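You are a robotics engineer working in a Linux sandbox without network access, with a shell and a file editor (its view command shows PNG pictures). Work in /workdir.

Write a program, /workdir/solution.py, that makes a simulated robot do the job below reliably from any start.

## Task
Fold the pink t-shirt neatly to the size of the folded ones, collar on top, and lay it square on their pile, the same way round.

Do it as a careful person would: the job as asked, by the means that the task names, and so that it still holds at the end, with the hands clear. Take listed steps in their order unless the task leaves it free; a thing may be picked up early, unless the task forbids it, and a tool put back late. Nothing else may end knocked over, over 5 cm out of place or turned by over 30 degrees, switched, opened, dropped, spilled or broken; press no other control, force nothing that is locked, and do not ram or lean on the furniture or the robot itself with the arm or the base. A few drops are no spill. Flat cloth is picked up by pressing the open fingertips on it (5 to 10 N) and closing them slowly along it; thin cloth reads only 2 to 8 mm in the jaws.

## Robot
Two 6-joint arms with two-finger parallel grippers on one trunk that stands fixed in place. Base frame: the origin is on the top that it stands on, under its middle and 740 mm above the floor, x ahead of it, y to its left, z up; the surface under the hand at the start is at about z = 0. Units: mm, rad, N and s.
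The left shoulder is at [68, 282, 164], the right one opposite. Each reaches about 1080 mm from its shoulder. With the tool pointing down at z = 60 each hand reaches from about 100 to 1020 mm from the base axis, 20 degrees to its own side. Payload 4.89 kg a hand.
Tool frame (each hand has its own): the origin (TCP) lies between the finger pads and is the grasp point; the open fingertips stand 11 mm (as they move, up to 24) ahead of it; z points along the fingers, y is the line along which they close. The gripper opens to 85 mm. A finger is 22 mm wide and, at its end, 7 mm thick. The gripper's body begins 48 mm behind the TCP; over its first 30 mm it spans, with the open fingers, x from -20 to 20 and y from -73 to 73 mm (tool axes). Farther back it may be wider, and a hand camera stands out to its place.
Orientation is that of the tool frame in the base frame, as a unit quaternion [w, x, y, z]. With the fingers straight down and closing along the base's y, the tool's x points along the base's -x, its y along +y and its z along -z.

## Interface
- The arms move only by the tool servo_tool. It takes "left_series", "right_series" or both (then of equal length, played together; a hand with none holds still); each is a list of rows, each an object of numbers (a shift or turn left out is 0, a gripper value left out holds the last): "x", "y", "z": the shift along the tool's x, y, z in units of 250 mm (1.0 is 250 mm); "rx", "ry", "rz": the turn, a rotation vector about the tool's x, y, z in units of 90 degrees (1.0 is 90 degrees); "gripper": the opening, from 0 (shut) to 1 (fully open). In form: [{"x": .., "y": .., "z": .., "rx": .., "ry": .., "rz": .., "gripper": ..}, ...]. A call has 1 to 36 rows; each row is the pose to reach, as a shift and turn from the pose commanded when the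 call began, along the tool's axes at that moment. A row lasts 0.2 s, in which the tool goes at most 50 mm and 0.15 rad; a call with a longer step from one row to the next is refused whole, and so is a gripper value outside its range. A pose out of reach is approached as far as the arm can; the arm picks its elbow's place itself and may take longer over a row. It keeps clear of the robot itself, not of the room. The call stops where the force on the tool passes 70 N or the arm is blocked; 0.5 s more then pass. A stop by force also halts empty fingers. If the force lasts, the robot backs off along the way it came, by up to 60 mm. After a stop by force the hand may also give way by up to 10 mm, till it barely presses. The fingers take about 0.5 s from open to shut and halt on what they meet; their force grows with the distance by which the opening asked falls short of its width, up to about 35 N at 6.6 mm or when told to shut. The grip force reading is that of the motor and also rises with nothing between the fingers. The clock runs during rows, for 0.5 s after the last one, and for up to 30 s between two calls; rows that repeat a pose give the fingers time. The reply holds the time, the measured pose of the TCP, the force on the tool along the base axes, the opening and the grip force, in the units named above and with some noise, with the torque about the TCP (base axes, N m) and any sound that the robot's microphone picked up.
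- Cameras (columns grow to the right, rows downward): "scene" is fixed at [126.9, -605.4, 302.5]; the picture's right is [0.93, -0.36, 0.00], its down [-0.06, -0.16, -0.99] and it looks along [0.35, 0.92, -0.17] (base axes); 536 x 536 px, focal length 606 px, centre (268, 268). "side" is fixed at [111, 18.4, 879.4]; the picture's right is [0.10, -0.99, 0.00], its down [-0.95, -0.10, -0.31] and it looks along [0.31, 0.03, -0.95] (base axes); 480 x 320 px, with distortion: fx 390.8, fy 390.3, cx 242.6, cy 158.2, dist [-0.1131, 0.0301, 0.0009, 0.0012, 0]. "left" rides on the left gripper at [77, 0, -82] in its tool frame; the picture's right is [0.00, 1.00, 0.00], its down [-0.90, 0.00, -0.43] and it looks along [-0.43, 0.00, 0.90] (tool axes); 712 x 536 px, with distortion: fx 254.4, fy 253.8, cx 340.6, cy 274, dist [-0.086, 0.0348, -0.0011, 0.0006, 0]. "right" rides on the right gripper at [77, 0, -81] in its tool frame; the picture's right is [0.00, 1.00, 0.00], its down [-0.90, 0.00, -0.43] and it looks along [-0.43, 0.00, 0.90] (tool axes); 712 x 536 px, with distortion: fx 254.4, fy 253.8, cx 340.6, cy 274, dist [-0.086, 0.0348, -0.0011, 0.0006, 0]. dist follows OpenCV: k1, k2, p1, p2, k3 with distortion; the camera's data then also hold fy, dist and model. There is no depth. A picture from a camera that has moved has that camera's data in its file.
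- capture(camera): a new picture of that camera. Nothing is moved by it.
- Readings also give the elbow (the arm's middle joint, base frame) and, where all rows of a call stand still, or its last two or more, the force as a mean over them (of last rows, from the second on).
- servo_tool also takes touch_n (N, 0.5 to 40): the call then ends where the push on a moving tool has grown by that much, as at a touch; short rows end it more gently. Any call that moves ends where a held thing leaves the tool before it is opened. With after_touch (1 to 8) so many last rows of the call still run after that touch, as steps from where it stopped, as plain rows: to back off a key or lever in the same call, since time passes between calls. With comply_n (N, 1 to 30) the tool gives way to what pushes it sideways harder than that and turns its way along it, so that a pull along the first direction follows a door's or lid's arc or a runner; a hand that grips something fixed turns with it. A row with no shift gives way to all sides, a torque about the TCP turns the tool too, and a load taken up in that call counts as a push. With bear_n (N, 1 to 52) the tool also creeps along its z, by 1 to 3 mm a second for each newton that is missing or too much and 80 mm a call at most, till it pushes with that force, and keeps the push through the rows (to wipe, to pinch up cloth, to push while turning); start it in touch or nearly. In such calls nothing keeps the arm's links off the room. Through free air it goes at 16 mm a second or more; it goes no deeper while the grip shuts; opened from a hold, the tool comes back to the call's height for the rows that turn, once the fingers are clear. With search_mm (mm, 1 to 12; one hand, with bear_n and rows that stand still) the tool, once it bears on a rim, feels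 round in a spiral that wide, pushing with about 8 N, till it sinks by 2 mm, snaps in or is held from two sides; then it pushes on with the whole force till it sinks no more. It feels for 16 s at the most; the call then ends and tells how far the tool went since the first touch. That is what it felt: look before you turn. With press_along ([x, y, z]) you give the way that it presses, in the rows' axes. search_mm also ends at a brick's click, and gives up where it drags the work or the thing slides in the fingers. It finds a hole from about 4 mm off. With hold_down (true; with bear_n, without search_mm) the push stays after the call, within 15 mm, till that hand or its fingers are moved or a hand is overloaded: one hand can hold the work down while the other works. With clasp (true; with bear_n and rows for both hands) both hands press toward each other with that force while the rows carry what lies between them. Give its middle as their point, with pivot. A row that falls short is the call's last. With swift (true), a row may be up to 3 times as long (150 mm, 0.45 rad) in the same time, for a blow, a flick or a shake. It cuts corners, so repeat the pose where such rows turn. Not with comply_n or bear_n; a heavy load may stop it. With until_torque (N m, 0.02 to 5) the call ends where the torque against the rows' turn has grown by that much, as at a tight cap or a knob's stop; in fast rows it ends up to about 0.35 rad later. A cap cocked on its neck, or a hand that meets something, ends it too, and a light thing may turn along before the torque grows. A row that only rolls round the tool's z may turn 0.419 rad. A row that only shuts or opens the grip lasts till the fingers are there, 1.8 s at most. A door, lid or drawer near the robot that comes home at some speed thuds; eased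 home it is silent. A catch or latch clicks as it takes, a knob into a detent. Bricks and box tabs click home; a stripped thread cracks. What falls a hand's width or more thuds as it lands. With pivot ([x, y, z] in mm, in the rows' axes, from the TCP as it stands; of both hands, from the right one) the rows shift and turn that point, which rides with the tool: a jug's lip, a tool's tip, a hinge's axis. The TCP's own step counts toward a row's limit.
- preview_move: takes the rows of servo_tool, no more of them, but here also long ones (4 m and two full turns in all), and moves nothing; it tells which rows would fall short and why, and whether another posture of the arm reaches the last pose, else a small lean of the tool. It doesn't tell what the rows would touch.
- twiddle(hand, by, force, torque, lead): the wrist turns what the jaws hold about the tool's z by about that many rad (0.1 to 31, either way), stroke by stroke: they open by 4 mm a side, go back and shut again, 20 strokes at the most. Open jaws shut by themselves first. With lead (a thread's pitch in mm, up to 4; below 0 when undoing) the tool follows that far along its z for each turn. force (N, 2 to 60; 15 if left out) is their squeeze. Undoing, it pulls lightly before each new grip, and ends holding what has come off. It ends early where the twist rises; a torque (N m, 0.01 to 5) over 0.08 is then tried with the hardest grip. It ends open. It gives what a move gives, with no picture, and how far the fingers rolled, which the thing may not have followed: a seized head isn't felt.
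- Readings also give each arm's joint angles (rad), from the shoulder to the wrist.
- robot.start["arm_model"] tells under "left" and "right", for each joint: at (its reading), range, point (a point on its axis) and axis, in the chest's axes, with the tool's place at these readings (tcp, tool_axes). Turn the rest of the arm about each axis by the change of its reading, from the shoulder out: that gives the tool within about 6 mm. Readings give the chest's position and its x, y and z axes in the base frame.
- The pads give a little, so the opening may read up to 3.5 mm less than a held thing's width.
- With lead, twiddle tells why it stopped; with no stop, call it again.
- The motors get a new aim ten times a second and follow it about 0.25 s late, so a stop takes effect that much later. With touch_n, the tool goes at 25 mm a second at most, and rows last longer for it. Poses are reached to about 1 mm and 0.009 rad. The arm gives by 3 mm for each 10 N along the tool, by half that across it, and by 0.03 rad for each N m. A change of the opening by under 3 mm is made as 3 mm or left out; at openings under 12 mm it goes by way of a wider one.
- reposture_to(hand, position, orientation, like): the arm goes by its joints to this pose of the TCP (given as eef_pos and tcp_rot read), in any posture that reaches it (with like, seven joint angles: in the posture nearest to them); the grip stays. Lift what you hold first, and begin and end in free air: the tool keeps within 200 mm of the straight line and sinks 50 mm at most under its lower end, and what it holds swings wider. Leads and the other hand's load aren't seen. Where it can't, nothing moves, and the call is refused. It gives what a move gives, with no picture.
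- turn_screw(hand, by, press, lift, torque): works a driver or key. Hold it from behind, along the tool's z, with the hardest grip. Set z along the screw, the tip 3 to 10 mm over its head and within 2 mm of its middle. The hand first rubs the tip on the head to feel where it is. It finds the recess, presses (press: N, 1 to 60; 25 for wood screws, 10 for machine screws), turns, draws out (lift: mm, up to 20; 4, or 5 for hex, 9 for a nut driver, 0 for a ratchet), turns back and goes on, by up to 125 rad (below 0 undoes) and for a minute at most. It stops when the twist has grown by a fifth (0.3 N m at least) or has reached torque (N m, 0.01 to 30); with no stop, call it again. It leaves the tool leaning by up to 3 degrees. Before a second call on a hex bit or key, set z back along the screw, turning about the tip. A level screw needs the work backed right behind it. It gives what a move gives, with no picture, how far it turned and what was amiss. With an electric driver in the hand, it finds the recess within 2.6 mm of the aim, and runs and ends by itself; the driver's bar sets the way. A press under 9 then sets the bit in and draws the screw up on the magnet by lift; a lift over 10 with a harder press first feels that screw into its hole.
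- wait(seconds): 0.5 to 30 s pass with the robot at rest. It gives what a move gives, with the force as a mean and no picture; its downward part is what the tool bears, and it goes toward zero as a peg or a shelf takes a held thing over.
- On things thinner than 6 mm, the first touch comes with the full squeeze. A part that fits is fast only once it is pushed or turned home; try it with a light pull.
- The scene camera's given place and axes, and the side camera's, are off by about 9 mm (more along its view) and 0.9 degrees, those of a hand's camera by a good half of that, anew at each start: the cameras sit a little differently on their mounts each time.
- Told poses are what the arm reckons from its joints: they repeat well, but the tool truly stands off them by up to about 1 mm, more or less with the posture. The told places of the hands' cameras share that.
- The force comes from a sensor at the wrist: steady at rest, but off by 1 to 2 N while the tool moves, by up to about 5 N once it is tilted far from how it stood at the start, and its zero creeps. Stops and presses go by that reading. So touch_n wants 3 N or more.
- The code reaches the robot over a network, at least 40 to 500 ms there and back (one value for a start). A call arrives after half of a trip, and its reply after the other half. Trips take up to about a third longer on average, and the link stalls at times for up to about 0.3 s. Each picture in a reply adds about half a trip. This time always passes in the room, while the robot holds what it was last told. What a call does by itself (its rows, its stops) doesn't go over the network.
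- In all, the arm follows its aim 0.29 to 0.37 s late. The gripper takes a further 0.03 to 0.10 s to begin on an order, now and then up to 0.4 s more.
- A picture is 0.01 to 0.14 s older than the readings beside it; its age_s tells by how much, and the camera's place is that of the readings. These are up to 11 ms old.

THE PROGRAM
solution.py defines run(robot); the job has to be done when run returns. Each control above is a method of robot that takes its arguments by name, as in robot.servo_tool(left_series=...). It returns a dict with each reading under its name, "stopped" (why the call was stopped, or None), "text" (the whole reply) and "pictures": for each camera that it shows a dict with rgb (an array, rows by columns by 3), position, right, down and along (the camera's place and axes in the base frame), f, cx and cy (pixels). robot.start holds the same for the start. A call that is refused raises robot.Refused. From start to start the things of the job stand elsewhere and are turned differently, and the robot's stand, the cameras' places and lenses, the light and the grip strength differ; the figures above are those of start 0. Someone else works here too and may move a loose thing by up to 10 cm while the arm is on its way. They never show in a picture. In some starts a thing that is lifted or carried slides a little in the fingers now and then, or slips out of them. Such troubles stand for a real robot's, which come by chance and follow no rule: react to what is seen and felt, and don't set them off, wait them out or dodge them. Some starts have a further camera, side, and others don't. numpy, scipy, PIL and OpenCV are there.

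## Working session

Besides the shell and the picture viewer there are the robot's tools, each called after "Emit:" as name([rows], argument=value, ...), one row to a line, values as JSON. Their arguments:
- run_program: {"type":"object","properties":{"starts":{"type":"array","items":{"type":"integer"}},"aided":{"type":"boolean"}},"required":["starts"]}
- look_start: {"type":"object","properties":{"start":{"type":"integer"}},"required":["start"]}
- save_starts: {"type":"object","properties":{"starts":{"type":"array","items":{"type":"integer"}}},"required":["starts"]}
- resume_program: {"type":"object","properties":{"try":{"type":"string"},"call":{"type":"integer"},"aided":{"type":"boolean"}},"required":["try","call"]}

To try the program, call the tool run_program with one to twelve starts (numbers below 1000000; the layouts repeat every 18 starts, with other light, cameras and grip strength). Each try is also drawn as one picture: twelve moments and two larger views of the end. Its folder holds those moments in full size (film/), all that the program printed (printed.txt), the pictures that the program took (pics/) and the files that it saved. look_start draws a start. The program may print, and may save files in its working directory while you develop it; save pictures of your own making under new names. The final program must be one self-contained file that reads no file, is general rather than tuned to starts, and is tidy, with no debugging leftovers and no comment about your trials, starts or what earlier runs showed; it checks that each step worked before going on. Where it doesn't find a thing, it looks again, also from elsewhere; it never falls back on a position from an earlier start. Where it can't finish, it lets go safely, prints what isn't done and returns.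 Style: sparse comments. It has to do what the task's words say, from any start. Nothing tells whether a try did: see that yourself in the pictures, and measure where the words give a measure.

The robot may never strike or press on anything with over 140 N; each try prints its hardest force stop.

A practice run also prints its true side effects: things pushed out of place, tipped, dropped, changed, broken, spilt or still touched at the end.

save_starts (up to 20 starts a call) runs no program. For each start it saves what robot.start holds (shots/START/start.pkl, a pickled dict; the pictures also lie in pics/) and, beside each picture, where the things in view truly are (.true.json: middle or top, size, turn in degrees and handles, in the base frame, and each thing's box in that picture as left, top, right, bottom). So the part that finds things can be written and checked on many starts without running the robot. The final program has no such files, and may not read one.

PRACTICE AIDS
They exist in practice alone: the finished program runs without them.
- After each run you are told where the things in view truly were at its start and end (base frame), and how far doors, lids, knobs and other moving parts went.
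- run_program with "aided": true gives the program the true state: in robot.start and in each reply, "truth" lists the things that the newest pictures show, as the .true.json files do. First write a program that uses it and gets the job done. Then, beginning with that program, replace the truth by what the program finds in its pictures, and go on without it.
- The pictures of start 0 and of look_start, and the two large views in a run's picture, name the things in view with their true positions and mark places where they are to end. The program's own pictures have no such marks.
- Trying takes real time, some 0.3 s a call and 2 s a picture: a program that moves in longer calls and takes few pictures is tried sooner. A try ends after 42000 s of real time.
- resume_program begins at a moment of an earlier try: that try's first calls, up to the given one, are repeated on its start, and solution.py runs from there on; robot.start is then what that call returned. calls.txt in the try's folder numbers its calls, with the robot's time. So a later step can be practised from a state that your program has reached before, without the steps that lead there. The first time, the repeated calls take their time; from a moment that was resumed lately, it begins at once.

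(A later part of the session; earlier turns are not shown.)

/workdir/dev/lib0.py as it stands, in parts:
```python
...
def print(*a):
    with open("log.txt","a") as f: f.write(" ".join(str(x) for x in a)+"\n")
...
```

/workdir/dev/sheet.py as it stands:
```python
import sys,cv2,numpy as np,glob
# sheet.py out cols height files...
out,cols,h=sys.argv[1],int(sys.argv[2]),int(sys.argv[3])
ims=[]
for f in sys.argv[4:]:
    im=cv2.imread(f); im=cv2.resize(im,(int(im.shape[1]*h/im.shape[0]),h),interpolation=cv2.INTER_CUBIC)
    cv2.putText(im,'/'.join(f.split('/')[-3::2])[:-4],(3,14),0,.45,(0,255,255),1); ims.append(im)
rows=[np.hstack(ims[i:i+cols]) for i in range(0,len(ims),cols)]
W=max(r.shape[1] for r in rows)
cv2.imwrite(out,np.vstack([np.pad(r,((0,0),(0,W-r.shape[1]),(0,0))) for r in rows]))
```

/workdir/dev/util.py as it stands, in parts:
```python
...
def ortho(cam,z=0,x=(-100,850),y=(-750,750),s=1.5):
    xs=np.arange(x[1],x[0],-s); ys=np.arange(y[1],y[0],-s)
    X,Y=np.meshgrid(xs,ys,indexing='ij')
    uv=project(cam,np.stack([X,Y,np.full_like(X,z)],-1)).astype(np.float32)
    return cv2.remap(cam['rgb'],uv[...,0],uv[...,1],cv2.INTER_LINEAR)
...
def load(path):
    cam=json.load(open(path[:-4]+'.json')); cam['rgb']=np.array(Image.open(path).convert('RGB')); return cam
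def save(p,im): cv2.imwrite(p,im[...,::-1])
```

```bash
cd /workdir; for s in 6 10 0 15 8; do echo == $s; grep -v "^in\|^above \|^look\|^S1" runs/006_start$s/log.txt | sed "s/'own_corners.*//; s/stop None//; s/'//g; s/\[\]//" | cut -c1-200; done; python3 dev/sheet.py view/a.png 3 500 runs/006_start{2,6,10,15}/pics/033_right.png $(ls runs/006_start8/pics/0[34]*_right.png | sed -n '1p;$p')
```

```text
== 6
{h: 185, tilt: 0.6, mode: 2, v: 50, op2: 40, t2: 0}
bear t 5.8 real 41  (left, [535.5, 2.8, 25.0], [-2.4, 1.0, 10.3], 36.8, 1.7) (right, [216.9, -29.9, 24.9], [-1.0, -1.2, 8.1], 36.0, 0.8) 
pinch t 18.2 real 505  (left, [535.7, 3.0, 26.5], [0.7, -0.2, 6.6], 7.2, 2.4) (right, [217.1, -29.7, 26.4], [-0.6, -1.0, 6.8], 7.6, 3.2) 
lift t 21.4 real 103  (left, [535.9, -11.1, 345.3], [-0.5, 0.2, -0.9], 3.2, 24.2) (right, [213.0, -9.1, 346.9], [0.6, 0.0, 0.0], 3.6, 24.6) 
S2 t 27.9 real 122  (left, [535.3, -25.9, 32.4], [-0.6, -0.4, 0.2], 3.2, 23.1) (right, [213.3, -26.3, 33.8], [1.8, 0.9, -3.2], 3.6, 24.3) 
release t 30.7 real 72  (left, [535.8, -76.6, 106.2], [0.0, -0.7, -0.5], 20.0, 0.2) (right, [212.9, -76.7, 107.6], [1.5, 0.6, -3.6], 20.4, 0.0) 
{name: pink t-shirt, centre: [393.0, 66.0, 6.0], corners: [[554.0, 158.0, 13.0], [188.0, 160.0, 11.0], [192.0, -32.0, 10.0], [558.0, -27.0, 6.0]], top_z: 22.0, 
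above2 t 38.8 real 13  (left, [379.4, 115.4, 31.0], [4.4, 7.0, -1.1], 40.0, 0.1) (right, [378.6, 11.9, 31.8], [-4.4, -7.2, 1.3], 40.4, 0.1) 
bear t 40.4 real 56  (left, [380.0, 115.3, 26.0], [4.7, 7.9, 6.6], 40.8, 1.3) (right, [379.4, 12.3, 26.4], [-5.4, -9.4, 7.2], 40.8, 0.9) 
pinch t 43.2 real 134  (left, [380.5, 115.4, 28.0], [2.7, 7.0, 6.9], 6.0, 20.9) (right, [379.4, 12.0, 29.0], [-3.1, -7.6, 5.7], 6.8, 24.1) 
lift2 t 45.6 real 90  (left, [459.0, 112.9, 221.7], [8.5, 21.3, 6.8], 5.6, 21.1) (right, [468.1, 13.6, 232.7], [-8.7, -21.5, -7.6], 6.4, 23.0) 
    [left hand out of reach, approached as far as the arm can: row 8 (row 8: the arm would meet the other arm; short by 22.0 mm and 0.0 rad)]
carry t 49.1 real 107  (left, [432.6, -232.5, 208.9], [1.2, 4.7, 2.4], 5.6, 20.5) (right, [463.1, -333.2, 236.6], [-0.8, -4.2, -3.1], 6.4, 23.6) 
    [left hand out of reach, approached as far as the arm can: row 11 (row 11: the arm would meet the other arm; short by 12.0 mm and 0.0 rad)]
lay t 52.1 real 127  (left, [246.4, -264.9, 42.2], [0.2, -4.2, 8.0], 5.6, 20.0) (right, [268.9, -369.7, 70.9], [-0.8, 5.6, 8.3], 6.4, 22.6) 
    [left hand out of reach, approached as far as the arm can: row 11 (row 11: the arm would meet the other arm; short by 9.0 mm and 0.0 rad)]
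release t 55.2 real 84 stop stopped in row 5 (left hand): the arm was blocked (arm near the other arm); the commanded pose is now the measured one (left, [246.4, -264.0, 41.5], [0.6, -2.4, 1.6], 19.6,
    [stops so far: 1, stopped in row 5 (left hand): the arm was blocked (arm near the other arm); the commanded pose is now the measured one]
    [stops so far: 1]
[{name: pink t-shirt, centre: [332.0, -263.0, 37.0], corners: [[390.0, -144.0, 5.0], [247.0, -199.0, 18.0], [251.0, -353.0, 50.0], [408.0, -375.0, 42.0]], top_z: 73.0, 
== 10
{h: 195, tilt: 0.6, mode: 2, v: 72, op2: 55, t2: -0.3}
bear t 5.3 real 36  (left, [535.3, -10.5, 25.3], [-1.6, 0.9, 7.3], 36.4, 0.0) (right, [228.2, -101.3, 24.8], [-1.9, -2.0, 8.1], 36.8, 0.6) 
pinch t 9.2 real 173  (left, [535.4, -11.0, 26.7], [0.3, -0.3, 5.8], 3.2, 20.1) (right, [228.1, -100.6, 26.7], [0.3, -1.1, 2.4], 4.0, 11.9) 
lift t 12.3 real 122  (left, [536.1, -10.9, 346.1], [-0.3, 0.0, -0.1], 3.2, 20.5) (right, [214.4, -11.3, 346.0], [0.0, -1.2, 0.1], 4.0, 11.4) 
S2 t 18.5 real 113  (left, [535.5, -24.7, 32.4], [-0.3, -2.2, -0.9], 3.2, 19.7) (right, [213.7, -26.1, 33.7], [1.0, -1.9, 1.6], 3.6, 20.1) 
release t 21.8 real 54  (left, [535.8, -76.3, 106.6], [0.1, -2.2, -1.2], 20.4, 0.0) (right, [214.8, -77.1, 106.9], [1.5, -2.0, 1.1], 19.6, 0.0) 
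{name: pink t-shirt, centre: [392.0, 71.0, 6.0], corners: [[548.0, 169.0, 12.0], [188.0, 171.0, 12.0], [193.0, -30.0, 10.0], [559.0, -25.0, 8.0]], top_z: 23.0, 
above2 t 29.9 real 11  (left, [379.3, 141.8, 31.2], [-0.2, 0.0, 0.7], 55.2, 0.1) (right, [379.7, -2.6, 30.8], [0.6, 0.3, -0.6], 55.6, 0.2) 
bear t 32.0 real 71  (left, [379.6, 141.9, 25.0], [-0.2, -0.1, 3.2], 55.6, 0.8) (right, [380.6, -2.6, 23.3], [-0.1, -0.6, 8.0], 56.0, 0.8) 
pinch t 34.5 real 101  (left, [380.1, 142.3, 29.2], [1.8, -0.2, 6.1], 7.5, 15.0) (right, [380.5, -2.4, 28.1], [-0.1, -1.0, 6.2], 8.5, 13.6) 
lift2 t 37.2 real 111  (left, [481.1, 142.9, 260.5], [-0.1, 0.3, -0.3], 7.2, 14.1) (right, [479.0, -1.0, 261.7], [-0.3, 0.5, -1.0], 7.5, 11.9) 
carry t 41.5 real 138  (left, [472.2, -315.1, 255.8], [0.4, 0.1, -0.2], 7.2, 13.9) (right, [461.9, -459.3, 258.9], [-0.4, -0.9, -0.3], 7.5, 12.6) 
lay t 44.6 real 129  (left, [282.8, -302.8, 79.8], [1.2, 0.5, 2.2], 7.2, 13.9) (right, [273.7, -447.5, 81.5], [1.1, 1.3, 1.2], 7.5, 12.3) 
release t 47.2 real 94  (left, [309.8, -304.2, 165.0], [-0.2, 0.2, 0.6], 20.0, 0.1) (right, [300.2, -448.8, 167.0], [1.3, 0.3, 0.1], 19.6, 0.0) 
[{name: pink t-shirt, centre: [331.0, -377.0, 51.0], corners: [[249.0, -272.0, 57.0], [239.0, -470.0, 61.0], [413.0, -488.0, 49.0], [419.0, -279.0, 32.0]], top_z: 72.0, 
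== 0
{h: 180, tilt: 0.8, mode: 1, v: 0, op2: 40, t2: -0.5}
bear t 7.0 real 37  (left, [530.7, -22.9, 25.8], [-2.0, 1.4, 7.8], 36.5, 0.7) (right, [214.7, -76.5, 25.0], [-0.8, 0.5, 5.3], 35.9, 0.3) 
pinch t 10.9 real 170  (left, [530.8, -23.2, 27.0], [0.6, 1.2, 6.2], 3.2, 32.2) (right, [215.6, -76.3, 26.5], [0.6, -0.3, 2.0], 3.5, 29.1) 
lift t 14.1 real 120  (left, [535.7, -11.2, 345.9], [-0.6, 0.1, -0.2], 3.2, 32.9) (right, [214.7, -10.7, 346.7], [0.6, 0.2, -0.5], 3.5, 28.8) 
S2 t 20.1 real 105  (left, [535.8, -24.4, 33.6], [2.2, 0.9, 2.7], 2.7, 31.3) (right, [213.4, -21.1, 38.3], [0.8, 0.7, 0.7], 3.2, 28.2) 
    ["right hand out of reach, approached as far as the arm can: row 11 (row 11: the arm would meet the robots body; short by 6.0 mm and 0.017 rad)"]
release t 22.1 real 53  (left, [535.6, -33.1, 42.4], [2.6, -0.1, 2.9], 20.0, 0.1) (right, [213.1, -21.8, 39.0], [0.7, 0.8, 0.2], 20.5, 0.0) 
    ["right hand out of reach, approached as far as the arm can: row 5 (row 5: the arm would meet the robots body; short by 11.0 mm and 0.0 rad)"]
{name: pink t-shirt, centre: [393.0, 69.0, 7.0], corners: [[554.0, 159.0, 8.0], [188.0, 157.0, 8.0], [196.0, -26.0, 13.0], [560.0, -20.0, 10.0]], top_z: 23.0, 
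above2 t 29.8 real 33 stop stopped in row 3 (right hand): the force on the tool passed its limit at 70 N (the readings are from after the stop); the commanded pose is now the measured one (right, [380
    [stops so far: 1, the hardest at 70 N, stopped in row 3 (right hand): the force on the tool passed its limit at 70 N (the readings are from after the stop); the commanded pose is now the measured 
bear t 31.5 real 52  (right, [381.1, 138.3, 26.8], [-1.6, 0.0, 5.6], 38.3, 0.5) 
    [stops so far: 1, the hardest at 70 N]
pinch t 34.1 real 93  (right, [381.4, 138.4, 28.3], [0.4, 0.6, 6.4], 6.5, 28.6) 
    [stops so far: 1, the hardest at 70 N]
== 15
{h: 185, tilt: 0.4, mode: 1, v: 0, op2: 60, t2: -0.4}
bear t 6.5 real 36  (left, [487.0, -50.7, 25.7], [-0.1, 0.7, 9.0], 36.4, 0.8) (right, [167.3, -50.8, 24.7], [-2.5, -3.2, 14.1], 36.4, 1.6) 
pinch t 10.6 real 171  (left, [486.7, -51.0, 26.9], [-1.4, 0.7, 6.3], 3.2, 37.5) (right, [167.6, -50.8, 26.2], [0.0, -1.2, 3.7], 3.6, 23.8) 
lift t 13.8 real 126  (left, [536.2, -10.0, 345.7], [-0.7, 0.2, -0.6], 3.2, 37.5) (right, [214.5, -9.6, 346.1], [0.6, -0.3, -0.5], 3.6, 24.0) 
S2 t 20.6 real 117  (left, [535.3, -21.1, 35.4], [-1.0, 0.3, -0.8], 2.8, 37.7) (right, [213.5, -21.4, 34.9], [0.5, -0.7, 0.2], 3.6, 23.8) 
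release t 23.5 real 61  (left, [535.4, -55.7, 118.0], [0.0, 0.3, -1.3], 20.0, 0.1) (right, [212.9, -56.6, 118.1], [0.2, -1.0, -0.5], 20.4, 0.0) 
{name: pink t-shirt, centre: [394.0, 68.0, 6.0], corners: [[549.0, 163.0, 6.0], [189.0, 159.0, 13.0], [195.0, -30.0, 12.0], [561.0, -24.0, 9.0]], top_z: 21.0, 
above2 t 31.6 real 10  (right, [378.7, 64.9, 30.3], [0.3, -0.3, 0.4], 60.4, 0.0) 
bear t 33.3 real 51  (right, [379.0, 64.8, 21.7], [0.0, -0.4, 5.7], 60.8, 1.0) 
pinch t 41.8 real 355  (right, [379.3, 64.8, 27.3], [1.6, -0.3, 6.9], 8.0, 4.0) 
lift2 t 44.6 real 100  (right, [479.7, 65.8, 261.3], [-0.1, 0.2, -0.7], 4.0, 31.7) 
carry t 49.5 real 106  (right, [425.9, -399.4, 259.2], [-0.1, 0.0, -0.6], 4.0, 31.6) 
lay t 52.8 real 109  (right, [240.9, -400.6, 80.9], [-0.3, 0.6, 0.6], 3.6, 31.2) 
release t 55.9 real 67  (right, [275.9, -400.2, 164.2], [-1.3, 1.0, 0.2], 19.6, 0.1) 
[{name: pink t-shirt, centre: [319.0, -396.0, 61.0], corners: [[392.0, -297.0, 43.0], [229.0, -352.0, 65.0], [256.0, -488.0, 58.0], [418.0, -432.0, 41.0]], top_z: 111.0, 
== 8
{h: 180, tilt: 0.6, mode: 3, v: 72, op2: 40, t2: -0.3}
bear t 5.2 real 37  (left, [533.1, -26.2, 24.5], [-2.5, 2.0, 10.7], 36.5, 0.8) (right, [224.4, 59.5, 25.0], [-0.7, -1.0, 7.7], 36.0, 0.7) 
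pinch t 8.9 real 153  (left, [532.9, -26.8, 25.9], [0.8, -0.3, 6.3], 3.2, 27.6) (right, [224.8, 58.7, 26.3], [0.1, 1.2, 5.6], 3.5, 24.6) 
lift t 12.2 real 134  (left, [537.3, -9.8, 345.7], [-0.6, 0.7, -0.8], 3.2, 27.7) (right, [215.7, -9.3, 347.3], [0.3, 0.2, -0.6], 3.5, 24.6) 
S2 t 18.1 real 116  (left, [536.0, -25.0, 32.9], [-2.3, 0.8, -1.3], 3.2, 28.0) (right, [213.9, -25.3, 34.6], [0.6, 0.3, 0.6], 3.2, 24.6) 
release t 21.6 real 57  (left, [536.0, -76.0, 106.5], [-1.3, 0.3, -2.1], 20.0, 0.0) (right, [215.4, -75.9, 108.3], [0.0, 0.3, 0.2], 20.3, 0.1) 
{name: pink t-shirt, centre: [393.0, 67.0, 7.0], corners: [[554.0, 157.0, 9.0], [189.0, 156.0, 10.0], [194.0, -28.0, 12.0], [560.0, -25.0, 13.0]], top_z: 24.0, 
above2 t 28.7 real 14  (left, [379.7, 136.5, 32.3], [-0.3, 0.3, 1.1], 40.0, 0.5) (right, [380.6, -7.3, 31.2], [-0.4, 0.0, 0.4], 40.3, 0.0) 
bear t 30.2 real 62  (left, [379.9, 136.7, 29.2], [-0.1, 0.5, 2.7], 40.0, 0.2) (right, [380.7, -7.0, 26.2], [-1.2, -0.8, 6.7], 40.3, 0.8) 
pinch t 39.3 real 426  (left, [380.1, 136.3, 28.2], [-0.9, 0.6, 6.2], 8.7, 5.0) (right, [381.2, -6.8, 28.5], [-0.1, 1.4, 5.6], 8.7, 5.2) 
lift2 t 42.9 real 133  (left, [479.8, 136.7, 261.8], [-0.6, 0.1, -0.6], 4.3, 29.4) (right, [480.5, -7.5, 261.0], [-0.5, 0.1, -0.3], 8.4, 4.7) 
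carry t 46.8 real 127  (left, [511.8, -293.9, 257.7], [-0.4, 0.3, -0.8], 4.3, 28.9) (right, [511.8, -439.3, 257.7], [-0.1, 0.7, -0.3], 8.4, 4.2) 
lay t 49.7 real 100  (left, [371.9, -294.5, 81.7], [0.8, 0.2, 0.8], 4.3, 29.3) (right, [371.0, -439.4, 81.4], [0.2, 0.5, 1.1], 8.4, 4.5) 
release t 52.2 real 58  (left, [371.8, -294.6, 171.5], [-0.3, 0.7, -0.4], 19.7, 0.1) (right, [371.6, -438.8, 171.4], [-0.4, -0.2, -0.5], 20.3, 0.0) 
above3 t 57.4 real 10  (right, [380.9, -367.5, 79.2], [-0.5, -0.2, 0.0], 40.3, 0.0) 
bear t 58.9 real 30  (right, [380.6, -367.2, 70.8], [-0.3, 0.2, 1.0], 40.3, 0.3) 
pinch t 62.6 real 87  (right, [381.4, -367.2, 69.2], [1.1, -0.5, 5.7], 4.9, 24.7) 
drag t 65.0 real 58  (right, [279.8, -367.4, 76.3], [0.7, -0.6, 0.8], 4.9, 23.9) 
release t 67.5 real 35  (right, [306.5, -367.4, 161.9], [-0.6, -0.6, -0.2], 19.7, 0.1) 
[{name: pink t-shirt, centre: [332.0, -362.0, 54.0], corners: [[404.0, -259.0, 46.0], [255.0, -277.0, 53.0], [250.0, -453.0, 53.0], [420.0, -454.0, 62.0]], top_z: 81.0, 
```

View /workdir/view/a.png

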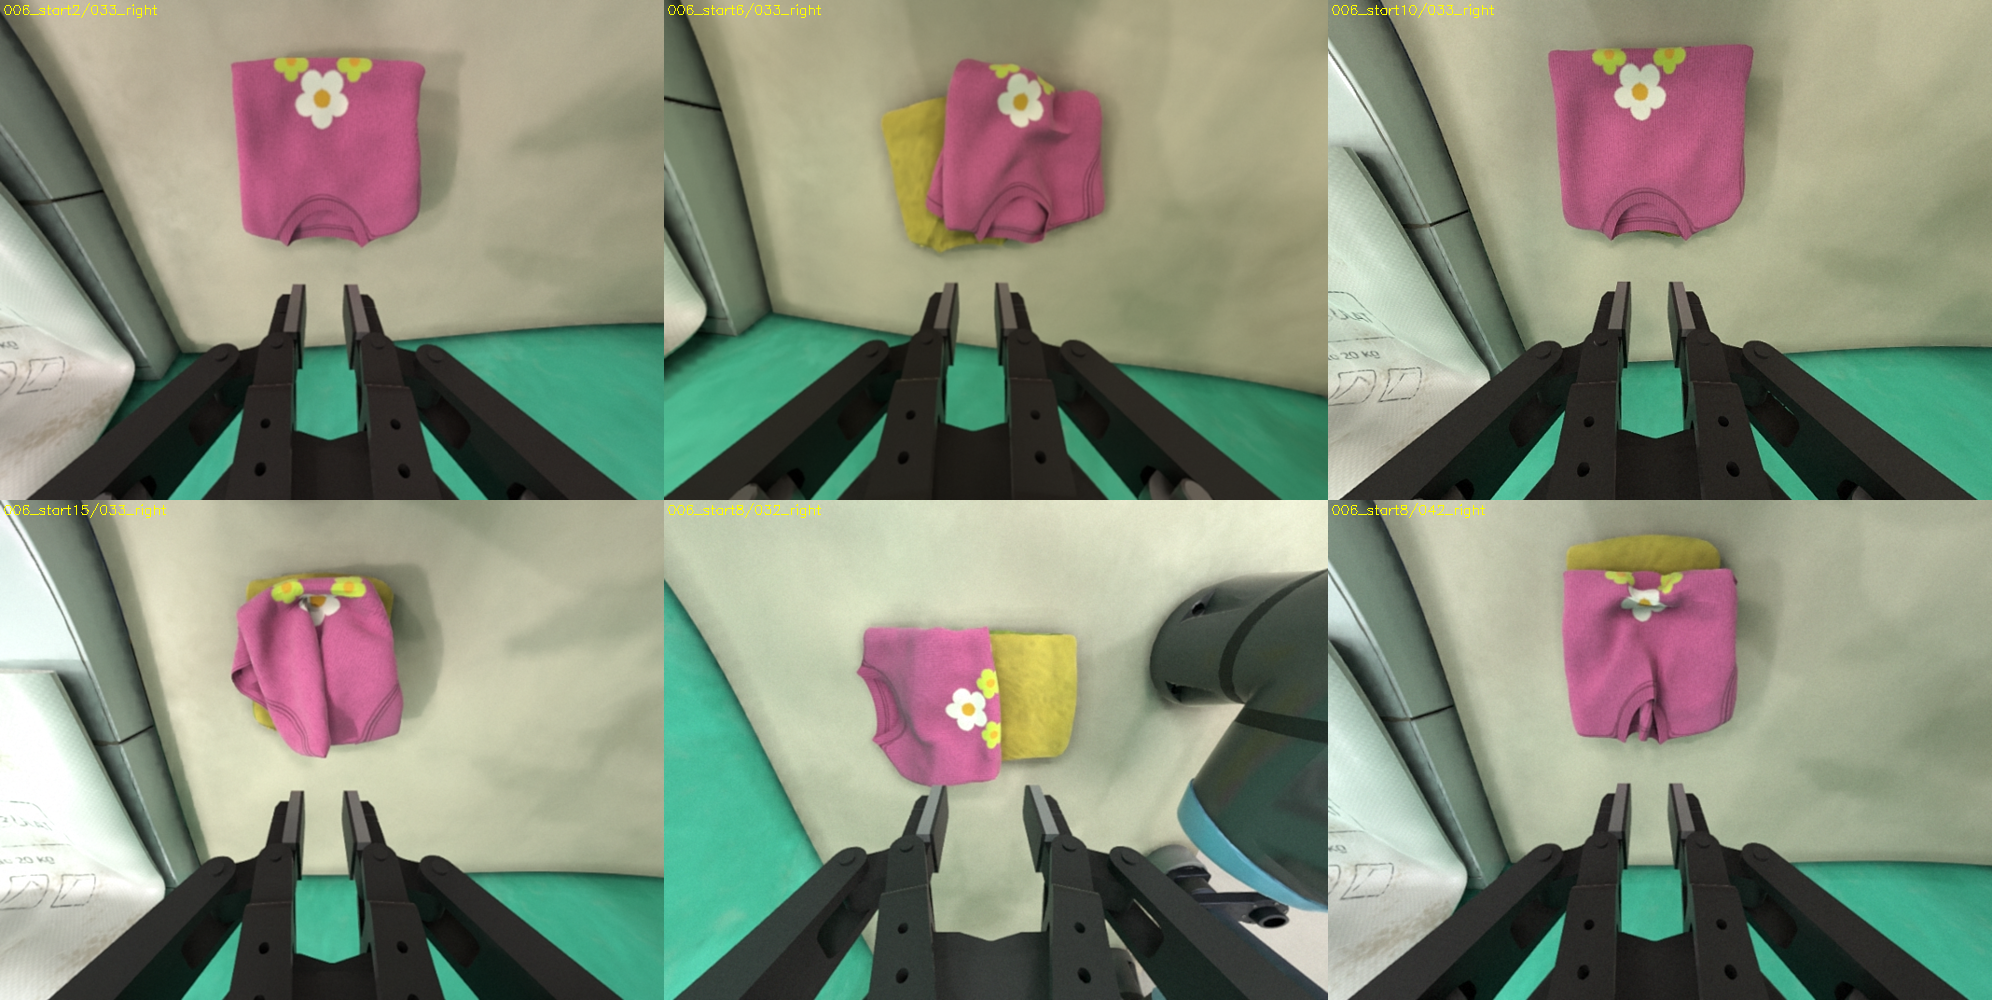

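```bash
cd /workdir; cat > dev/kin.py <<'EOF'
import numpy as np
from scipy.spatial.transform import Rotation as Rot
def down(yaw=0.0): return Rot.from_euler("z",yaw)*Rot.from_quat([0,1,0,0])
def arm(h,p,R,flip=1):
    s=1 if h=="left" else -1
    B=np.array([60,420*s,164.]); M=R.as_matrix(); X,Y,Z=M.T
    W=p-242*Z; d=W-B; D=np.hypot(d[0],d[1])
    if D<135: return None
    phi=np.arctan2(d[1],d[0])+s*np.arcsin(134/D)
    e=np.array([np.cos(phi),np.sin(phi),0]); n=s*np.array([np.sin(phi),-np.cos(phi),0]); up=np.array([0,0,1.])
    a=s*np.cross(n,Z)*flip; a/=np.linalg.norm(a)
    P5=W-100*a; r=(P5-B)@e; z=P5[2]-164; L=np.hypot(r,z)
    if L>816 or L<120: return None
    el=np.arctan2(z,r)+np.arccos((425**2+L*L-392**2)/(850*L))
    E=B+425*(np.cos(el)*e+np.sin(el)*up)
    P4=P5-127*n; ua=(E-B)/425; fa=(P4-(E+7*n))/392
    caps={"base":(B-[0,0,164],B+[0,0,20],62),"sh":(B+38*n,B+158*n,60),"upper":(B+138*n,B+138*n+400*ua,50),
      "elbow":(E+27*n,E+147*n,55),"fore":(E+7*n+10*fa,P4,38),"w1":(P4-20*n,P5,40),"w2":(P5-10*a,W+10*a,40),
      "w3":(W-20*Z,p-95*Z,40),"cam":(p+77*X-82*Z,p+60*X-100*Z,22),"box":(p-35*X-125*Z,p-35*X-145*Z,22),
      "knuck":(p-60*Z-40*Y,p-60*Z+40*Y,20),"fing":(p-50*Z,p+12*Z,14)}
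    return dict(caps=caps,phi=phi,el=el,E=E,L=L)
def segd(p1,q1,p2,q2):
    d1=q1-p1; d2=q2-p2; r=p1-p2; a=d1@d1; e=d2@d2; f=d2@r; c=d1@r; b=d1@d2; den=a*e-b*b
    s=np.clip((b*f-c*e)/den,0,1) if den>1e-6 else 0
    t=(b*s+f)/e
    if t<0: t=0; s=np.clip(-c/a,0,1)
    elif t>1: t=1; s=np.clip((b-c)/a,0,1)
    return np.linalg.norm(p1+d1*s-p2-d2*t)
def cd(a,b): return segd(a[0],a[1],b[0],b[1])-a[2]-b[2]
def selfc(A):
    c=A["caps"]
    return min((cd(c[i],c[j]),i,j) for i in ("base","sh","upper") for j in ("w1","w2","w3","cam","box","knuck","fing"))
def cross(A,B):
    return min((cd(a,b),i,j) for i,a in A["caps"].items() for j,b in B["caps"].items())
def extent(A,ax,sg=1):
    return max((max(sg*c[0][ax],sg*c[1][ax])+c[2],k) for k,c in A["caps"].items() if k!="base")
PILES={0:(280,-343,4),1:(266,-321,-16),2:(402,-329,-6),3:(426,-355,-18),4:(196,-200,37),5:(472,-341,-13),6:(353,-317,11),7:(251,-269,-5),8:(343,-367,0),9:(365,-399,-30),10:(352,-380,-4),11:(282,-391,35),12:(267,-283,-7),13:(258,-242,-22),14:(264,-293,6),15:(310,-401,0),16:(326,-349,15),17:(382,-413,36)}
EOF
cat > dev/t1.py <<'EOF'
from kin import *
print("checks against previews (last ok / first refused)")
for z,t,x in [(80,0,258),(80,.4,200),(80,.8,180),(280,0,246),(280,.4,150),(280,-.5,364),(80,-.5,427)]:
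    A=arm("right",np.array([x,-400,z]),Rot.from_euler("y",t)*down(np.pi/2)); print(z,t,x,selfc(A),round(A["L"]))
Rr=arm("right",np.array([500,-560,300]),down(0))
for p in [(279,-250,80),(294,-330,80)]: print(p,cross(arm("left",np.array(p),down(-np.pi/2)),Rr))
print(cross(arm("left",np.array([400,32,80]),down(-np.pi/2)),arm("right",np.array([400,-50,80]),down(np.pi/2))))
print(cross(arm("left",np.array([380,115,31]),down(-np.pi/2)),arm("right",np.array([380,12,31]),down(np.pi/2))))
for k,(x,y,a) in PILES.items():
    a=np.radians(a); U=np.array([np.cos(a),np.sin(a),0]); V=np.array([-U[1],U[0],0]); out=[]
    for lean in (0,.2,.4,.6,.8,1.0):
        arms=[]
        for h,s in (("left",1),("right",-1)):
            R=Rot.from_euler("z",a)*Rot.from_euler("y",lean)*down(-s*np.pi/2)
            tip=np.array([x,y,60])-85*U+s*74*V
            arms.append(arm(h,tip-R.apply([0,0,24]),R))
        if None in arms: out.append("none"); continue
        s=selfc(arms[1]); c=cross(*arms)
        out.append(f"{s[0]:.0f}{s[2]}/{c[0]:.0f}{c[1]}-{c[2]}")
    print(k,*[f"{o:24s}" for o in out])
EOF
cd dev; python3 t1.py
```

```text
checks against previews (last ok / first refused)
80 0 258 (np.float64(37.47985940226165), 'sh', 'knuck') 165
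80 0.4 200 (np.float64(20.61958880952851), 'sh', 'knuck') 200
80 0.8 180 (np.float64(37.15638863851592), 'sh', 'knuck') 244
280 0 246 (np.float64(92.9011683602005), 'sh', 'fing') 359
280 0.4 150 (np.float64(43.2883902473655), 'sh', 'fing') 371
280 -0.5 364 (np.float64(149.43455542843375), 'sh', 'knuck') 292
80 -0.5 427 (np.float64(37.15523457542258), 'base', 'w1') 150
(279, -250, 80) (np.float64(20.821235862930294), 'knuck', 'sh')
(294, -330, 80) (np.float64(34.46619752269828), 'knuck', 'sh')
(np.float64(-32.0), 'box', 'box')
(np.float64(-11.0), 'box', 'box')
0 -56w3/-61w3-upper        9knuck/-48knuck-sh       37knuck/-36knuck-sh      60knuck/-4knuck-sh       73fing/24knuck-sh        74fing/34box-box        
1 none                     -56knuck/-6w3-sh         -26knuck/3knuck-sh       -1knuck/16knuck-sh       21knuck/32knuck-sh       41knuck/34box-box       
2 79w1/34box-box           120knuck/34box-box       142knuck/34box-box       164knuck/34box-box       184fing/34box-box        185fing/34box-box       
3 88w1/34box-box           128knuck/34box-box       148knuck/34box-box       168knuck/34box-box       187fing/34box-box        none                    
4 -19knuck/-22w3-sh        20knuck/-20knuck-sh      47knuck/6knuck-sh        71knuck/33knuck-sh       90fing/34box-box         91fing/34box-box        
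5 123w2/34box-box          166w2/34box-box          203w2/34box-box          224knuck/34box-box       none                     none                    
6 61w1/-5knuck-sh          101knuck/31knuck-sh      125knuck/34box-box       146knuck/34box-box       157fing/34box-box        158fing/34box-box       
7 none                     -41knuck/13w3-sh         -14knuck/22knuck-sh      9knuck/34box-box         31knuck/34box-box        50knuck/34box-box       
8 42knuck/-30knuck-sh      73knuck/2knuck-sh        98knuck/34box-box        120knuck/34box-box       132fing/34box-box        133fing/34box-box       
9 24knuck/34box-box        48knuck/34box-box        70knuck/34box-box        91knuck/34box-box        none                     none                    
10 47knuck/-20knuck-sh      77knuck/13knuck-sh       102knuck/34box-box       124knuck/34box-box       137fing/34box-box        138fing/34box-box       
11 53w1/-78w3-sh            72w1/-69cam-upper        99w2/-66cam-sh           124w2/-28cam-sh          140fing/4cam-sh          140fing/31cam-sh        
12 -75w3/11box-sh           -30knuck/12knuck-sh      -3knuck/23knuck-sh       20knuck/34box-box        41knuck/34box-box        61knuck/34box-box       
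13 -14cam/34box-box         -22knuck/34box-box       -18knuck/34box-box       -7knuck/34box-box        7knuck/34box-box         23knuck/34box-box       
14 none                     -10knuck/-24knuck-sh     20knuck/-12knuck-sh      44knuck/13knuck-sh       66knuck/34box-box        69fing/34box-box        
15 8box/-57w3-sh            53knuck/-55knuck-sh      78knuck/-16knuck-sh      99knuck/18knuck-sh       106fing/34box-box        108fing/34box-box       
16 49box/-57knuck-sh        87knuck/-21knuck-sh      110knuck/16knuck-sh      131knuck/34box-box       136fing/34box-box        138fing/34box-box       
17 123w2/-46w2-w2           147w2/-30w2-w2           171w2/-13w2-w2           195w2/6w2-w2             218w2/23w2-w2            238w2/34box-box         
```

```bash
cd /workdir/dev; cat > t2.py <<'EOF'
from kin import *
def pose(x,y,a,s,fw,lat,u=-78,v=73,z=60,cam=None):
    U=np.array([np.cos(a),np.sin(a),0]); V=np.array([-U[1],U[0],0])
    R=Rot.from_euler("z",a)*Rot.from_euler("y",fw)*Rot.from_euler("x",-lat)*down(-(cam or s)*np.pi/2)
    tip=np.array([x,y,z])+u*U+s*v*V
    return tip-R.apply([0,0,24]),R
if __name__=="__main__":
  for k,(x,y,a) in PILES.items():
    a=np.radians(a); c=[]
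    Ls={};Rs={}
    grid=[(fw,lat) for fw in np.arange(0,1.01,.1) for lat in np.arange(-.4,.91,.1)]
    for fw,lat in sorted(grid,key=lambda g:np.hypot(*g)):
        R=arm("right",*pose(x,y,a,-1,fw,lat))
        if R is None: continue
        s=selfc(R)
        if s[0]<36: continue
        best=None
        for dl in (0,.1,.2,-.1,-.2):
            L=arm("left",*pose(x,y,a,1,fw,lat+dl))
            if L is None: continue
            RR=dict(caps={k:(v[0],v[1],v[2]+(20 if k in("sh","base","upper") else 0)) for k,v in R["caps"].items()})
            cc=cross(L,RR)
            if cc[0]>15: best=(round(dl,1),round(cc[0]),cc[1:]); break
        if best: c.append((round(fw,1),round(lat,1),round(s[0]),best))
        if len(c)>1: break
    print(k,PILES[k],str(c).replace("np.float64",""))
EOF
python3 t2.py
```

```text
0 (280, -343, 4) [((0.3), (0.5), 49, (0, 20, ('knuck', 'sh'))), ((0.2), (0.6), 45, (0, 23, ('box', 'w3')))]
1 (266, -321, -16) [((0.3), (0.5), 36, (0, 31, ('box', 'w3'))), ((0.1), (0.6), 42, (0, 19, ('box', 'w2')))]
2 (402, -329, -6) [((0.0), (-0.0), 84, (0, 32, ('box', 'box'))), ((0.0), (0.1), 87, (0, 31, ('box', 'box')))]
3 (426, -355, -18) [((0.0), (-0.0), 94, (0, 32, ('box', 'box'))), ((0.0), (0.1), 100, (0, 31, ('box', 'box')))]
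4 (196, -200, 37) [((0.1), (0.3), 42, (0.2, 16, ('knuck', 'sh'))), ((0.2), (0.3), 51, (0, 20, ('knuck', 'sh')))]
5 (472, -341, -13) [((0.0), (-0.0), 128, (0, 32, ('box', 'box'))), ((0.0), (0.1), 133, (0, 31, ('box', 'box')))]
6 (353, -317, 11) [((0.1), (0.1), 83, (0, 16, ('knuck', 'sh'))), ((0.0), (0.2), 52, (0.2, 16, ('knuck', 'sh')))]
7 (251, -269, -5) [((0.2), (0.4), 36, (0, 30, ('box', 'box'))), ((0.0), (0.5), 42, (0, 30, ('box', 'w2')))]
8 (343, -367, 0) [((0.2), (0.2), 85, (0, 19, ('knuck', 'sh'))), ((0.1), (0.3), 58, (0, 21, ('knuck', 'sh')))]
9 (365, -399, -30) [((0.0), (0.1), 51, (0, 31, ('box', 'box'))), ((0.1), (-0.0), 44, (0, 32, ('box', 'box')))]
10 (352, -380, -4) [((0.1), (0.2), 66, (0, 15, ('knuck', 'sh'))), ((0.2), (0.1), 89, (0, 16, ('knuck', 'sh')))]
11 (282, -391, 35) [((1.0), (-0.0), 144, (0, 19, ('cam', 'sh'))), ((1.0), (-0.1), 145, (0, 21, ('cam', 'sh')))]
12 (267, -283, -7) [((0.1), (0.4), 38, (0, 30, ('box', 'box'))), ((0.2), (0.4), 41, (0, 30, ('box', 'box')))]
13 (258, -242, -22) [((0.0), (0.3), 38, (0, 29, ('box', 'box'))), ((0.1), (0.3), 42, (0, 29, ('box', 'box')))]
14 (264, -293, 6) [((0.3), (0.3), 37, (0, 16, ('knuck', 'sh'))), ((0.2), (0.4), 37, (0, 29, ('knuck', 'sh')))]
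15 (310, -401, 0) [((0.4), (0.4), 84, (0, 18, ('knuck', 'sh'))), ((0.3), (0.5), 59, (0, 18, ('knuck', 'sh')))]
16 (326, -349, 15) [((0.3), (0.3), 88, (0, 17, ('knuck', 'sh'))), ((0.2), (0.4), 57, (-0.1, 16, ('box', 'box')))]
17 (382, -413, 36) [((0.4), (-0.0), 175, (0.2, 21, ('cam', 'sh'))), ((0.4), (0.1), 158, (0.2, 20, ('cam', 'sh')))]
```

```bash
cd /workdir; ls runs/005_start9/pics | grep png | tr '\n' ' '; python3 dev/sheet.py view/a.png 3 450 runs/005_start9/pics/00[5-9]_*.png runs/005_start9/pics/01*.png runs/006_start{2,6}/pics/024_scene.png
```

```text
000_left.png 000_right.png 000_scene.png 000_side.png 002_left.png 003_right.png 005_left.png 006_right.png [ WARN:0@0.053] global loadsave.cpp:275 findDecoder imread_('runs/005_start9/pics/01*.png'): can't open/read file: check file path/integrity
Traceback (most recent call last):
  File "/workdir/dev/sheet.py", line 6, in <module>
    im=cv2.imread(f); im=cv2.resize(im,(int(im.shape[1]*h/im.shape[0]),h),interpolation=cv2.INTER_CUBIC)
                                            ^^^^^^^^
AttributeError: 'NoneType' object has no attribute 'shape'
```

View /workdir/view/a.png

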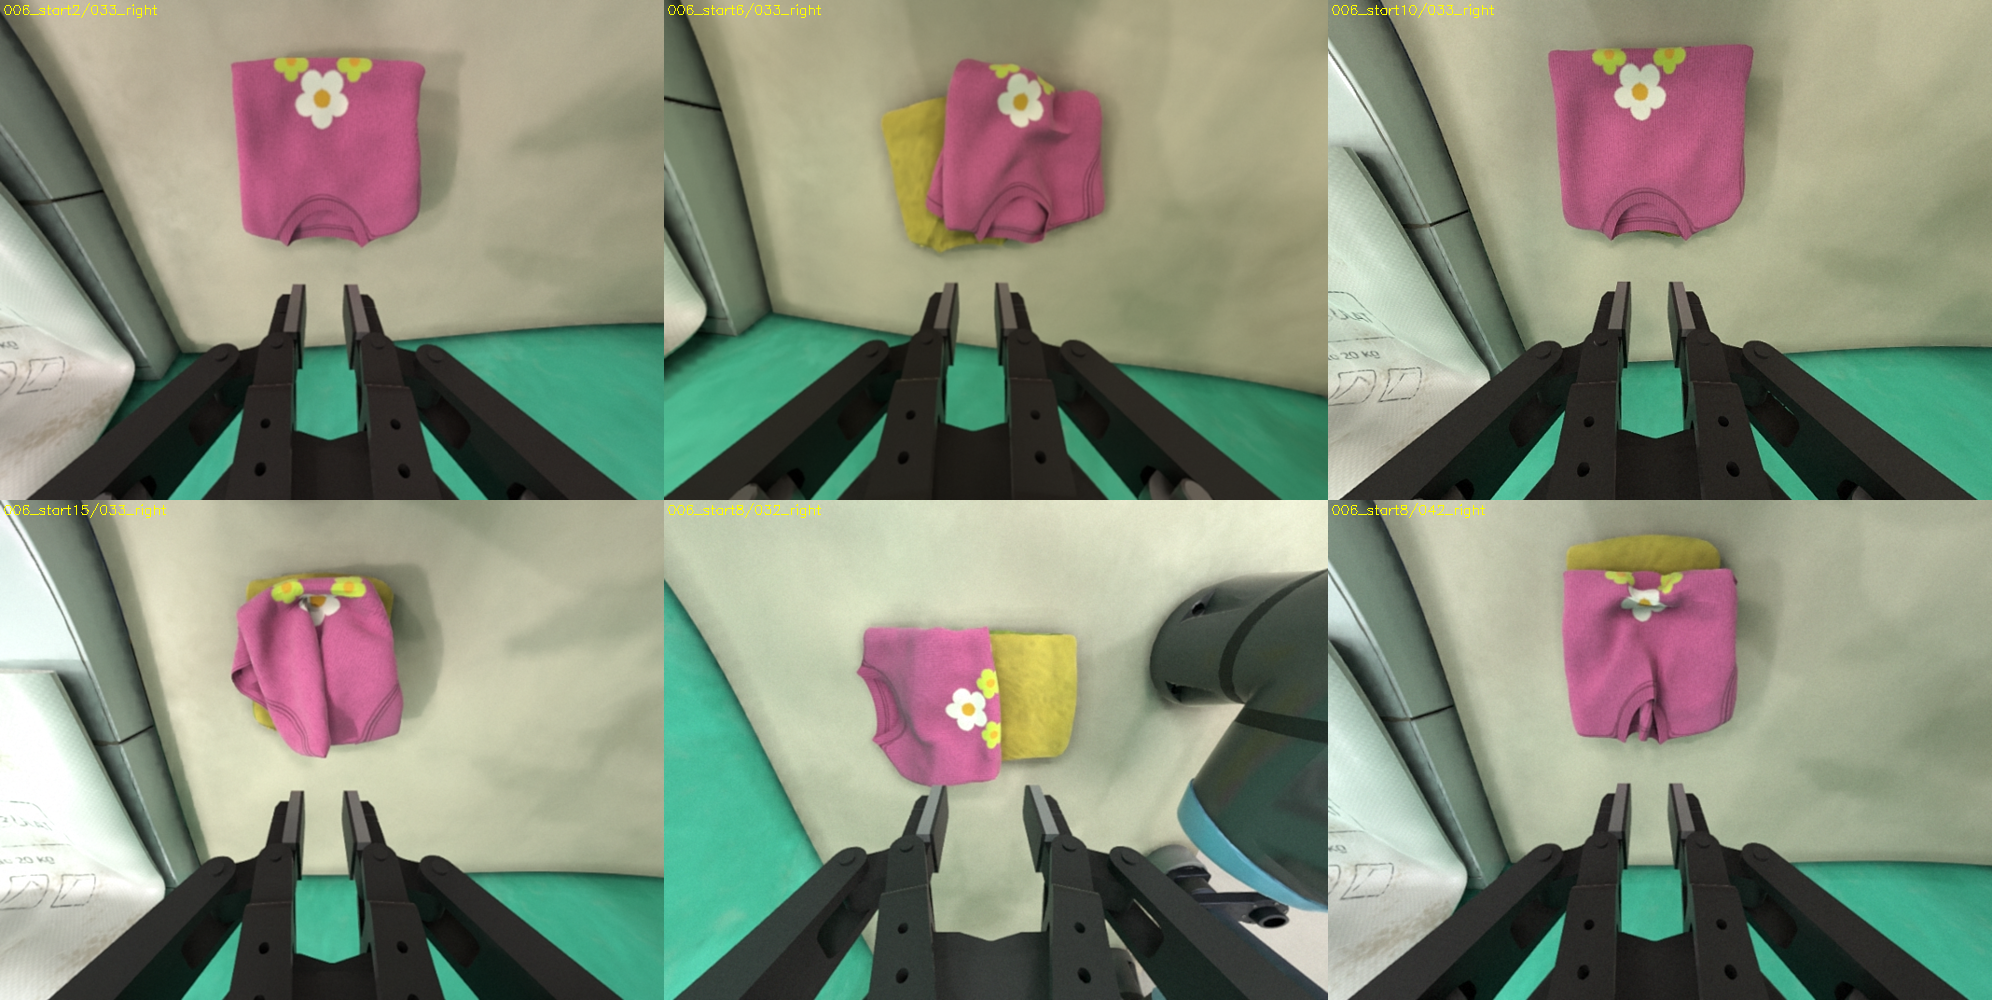

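```bash
cd /workdir; python3 dev/sheet.py view/a.png 3 450 runs/005_start9/pics/{002_left,003_right,005_left,006_right}.png runs/006_start2/pics/{024_scene,025_right}.png
```

```text
(no output)
```

View /workdir/view/a.png

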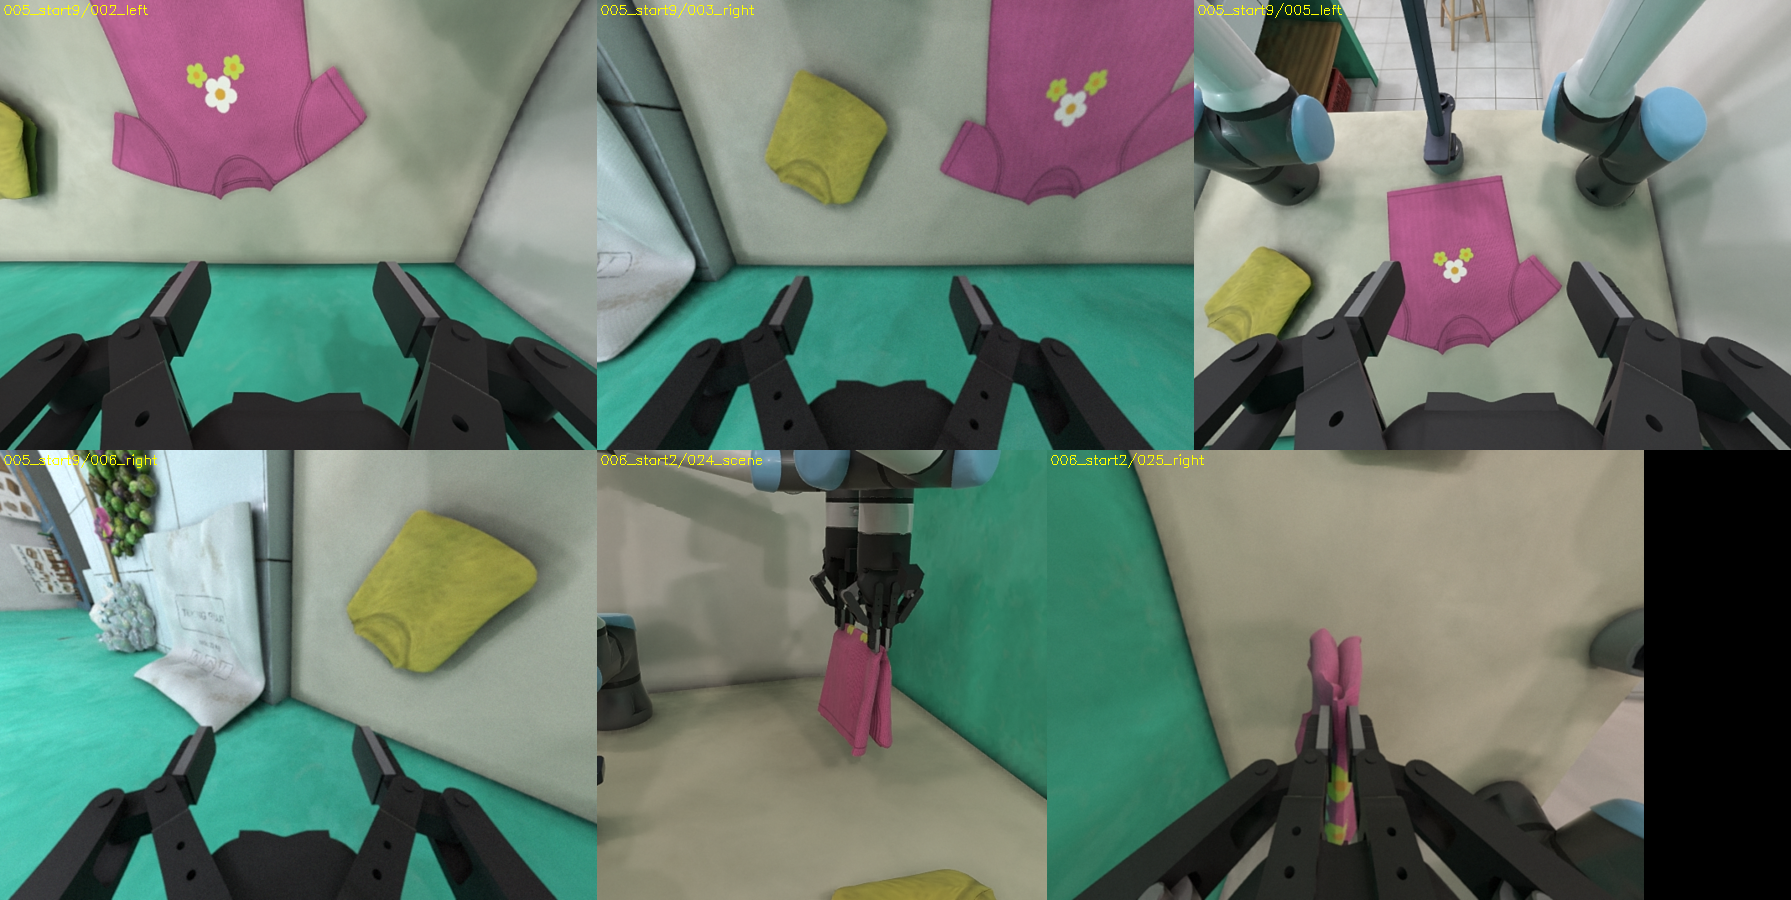

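```bash
cd /workdir/dev; cat > t3.py <<'EOF'
from util import *
from scipy.spatial.transform import Rotation as Rot
for i in range(18):
    d=pickle.load(open(f'../shots/{i}/start.pkl','rb')); o=[]
    for h in ("left","right"):
        w,x,y,z=d[h+"_tcp_rot"]; R=Rot.from_quat([x,y,z,w]); c=d["pictures"][h]
        o+=[np.round(R.inv().apply(c["position"]-d[h+"_eef_pos"])),np.round(R.inv().apply(c["along"]),2)]
    print(i,*o)
def hit(c,u,v,y=0):
    r=np.array(c['along'])+(u-c['cx'])/c['f']*np.array(c['right'])+(v-c['cy'])/c['f']*np.array(c['down'])
    p=np.array(c['position']); return np.round(p+r*(y-p[1])/r[1])
c=pickle.load(open('../shots/9/start.pkl','rb'))['pictures']['scene']
for uv in [(3,200),(55,325),(112,325),(112,347),(102,380),(75,410)]: print(uv,hit(c,*uv))
ims=[]
for s,(x,y,a) in {2:(402,-329,-6),10:(352,-380,-4)}.items():
    c=load(f'../runs/006_start{s}/pics/033_right.png'); X=(x-140,x+140);Y=(y-140,y+140)
    im=ortho(c,55,X,Y,.5); a=np.radians(a); U=np.array([np.cos(a),np.sin(a)]);V=np.array([-U[1],U[0]])
    P=np.array([[x,y]+u*U+v*V for u,v in [(99,90),(99,-90),(-99,-90),(-99,90)]])
    cv2.polylines(im,[np.int32(np.c_[(Y[1]-P[:,1])*2,(X[1]-P[:,0])*2])],True,(0,0,255),1); ims.append(im)
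    ims.append(cv2.resize(load(f'../runs/006_start{s}/pics/034_scene.png')['rgb'],(560,560)))
save('../view/a.png',np.vstack([np.hstack(ims[:2]),np.hstack(ims[2:])]))
EOF
python3 t3.py
```

```text
0 [ 77.  -3. -81.] [-0.43  0.    0.9 ] [ 76.   0. -82.] [-0.43  0.    0.9 ]
1 [ 76.  -2. -82.] [-0.43 -0.    0.9 ] [ 77.   0. -82.] [-0.43 -0.    0.9 ]
2 [ 77.  -1. -81.] [-0.43  0.    0.9 ] [ 77.   0. -82.] [-0.43  0.    0.9 ]
3 [ 78.   2. -82.] [-0.43 -0.    0.9 ] [ 77.  -1. -81.] [-0.43  0.    0.9 ]
4 [ 77.  -2. -81.] [-0.43 -0.    0.9 ] [ 76.   0. -82.] [-0.43  0.    0.9 ]
5 [ 76.  -2. -81.] [-0.43 -0.    0.9 ] [ 76.   1. -82.] [-0.43 -0.    0.9 ]
6 [ 78.  -1. -82.] [-0.43  0.    0.9 ] [ 76.  -0. -82.] [-0.43  0.    0.9 ]
7 [ 79.   2. -82.] [-0.43 -0.    0.9 ] [ 77.  -1. -82.] [-0.43 -0.    0.9 ]
8 [ 78.  -1. -81.] [-0.43  0.    0.9 ] [ 77.   0. -81.] [-0.43  0.    0.9 ]
9 [ 77.   2. -81.] [-0.43  0.    0.9 ] [ 77.   0. -82.] [-0.43 -0.    0.9 ]
10 [ 76.   2. -81.] [-0.43 -0.    0.9 ] [ 77.  -0. -82.] [-0.43 -0.    0.9 ]
11 [ 79.  -0. -81.] [-0.43  0.    0.9 ] [ 76.  -0. -82.] [-0.43 -0.    0.9 ]
12 [ 77.  -2. -81.] [-0.43 -0.    0.9 ] [ 76.   1. -82.] [-0.43  0.    0.9 ]
13 [ 77.  -2. -81.] [-0.43  0.    0.9 ] [ 76.   0. -82.] [-0.43  0.    0.9 ]
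14 [ 78.   2. -82.] [-0.43 -0.    0.9 ] [ 77.  -1. -82.] [-0.43 -0.    0.9 ]
15 [ 79.  -1. -82.] [-0.43 -0.    0.9 ] [ 76.  -0. -82.] [-0.43  0.    0.9 ]
16 [ 78.  -2. -81.] [-0.43  0.    0.9 ] [ 76.  -0. -82.] [-0.43  0.    0.9 ]
17 [ 75.   1. -81.] [-0.43 -0.    0.9 ] [ 77.   0. -82.] [-0.43  0.    0.9 ]
(3, 200) [-16.   0. 295.]
(55, 325) [ 25.   0. 117.]
(112, 325) [104.   0. 119.]
(112, 347) [101.   0.  84.]
(102, 380) [80.  0. 29.]
(75, 410) [ 34.   0. -24.]
```

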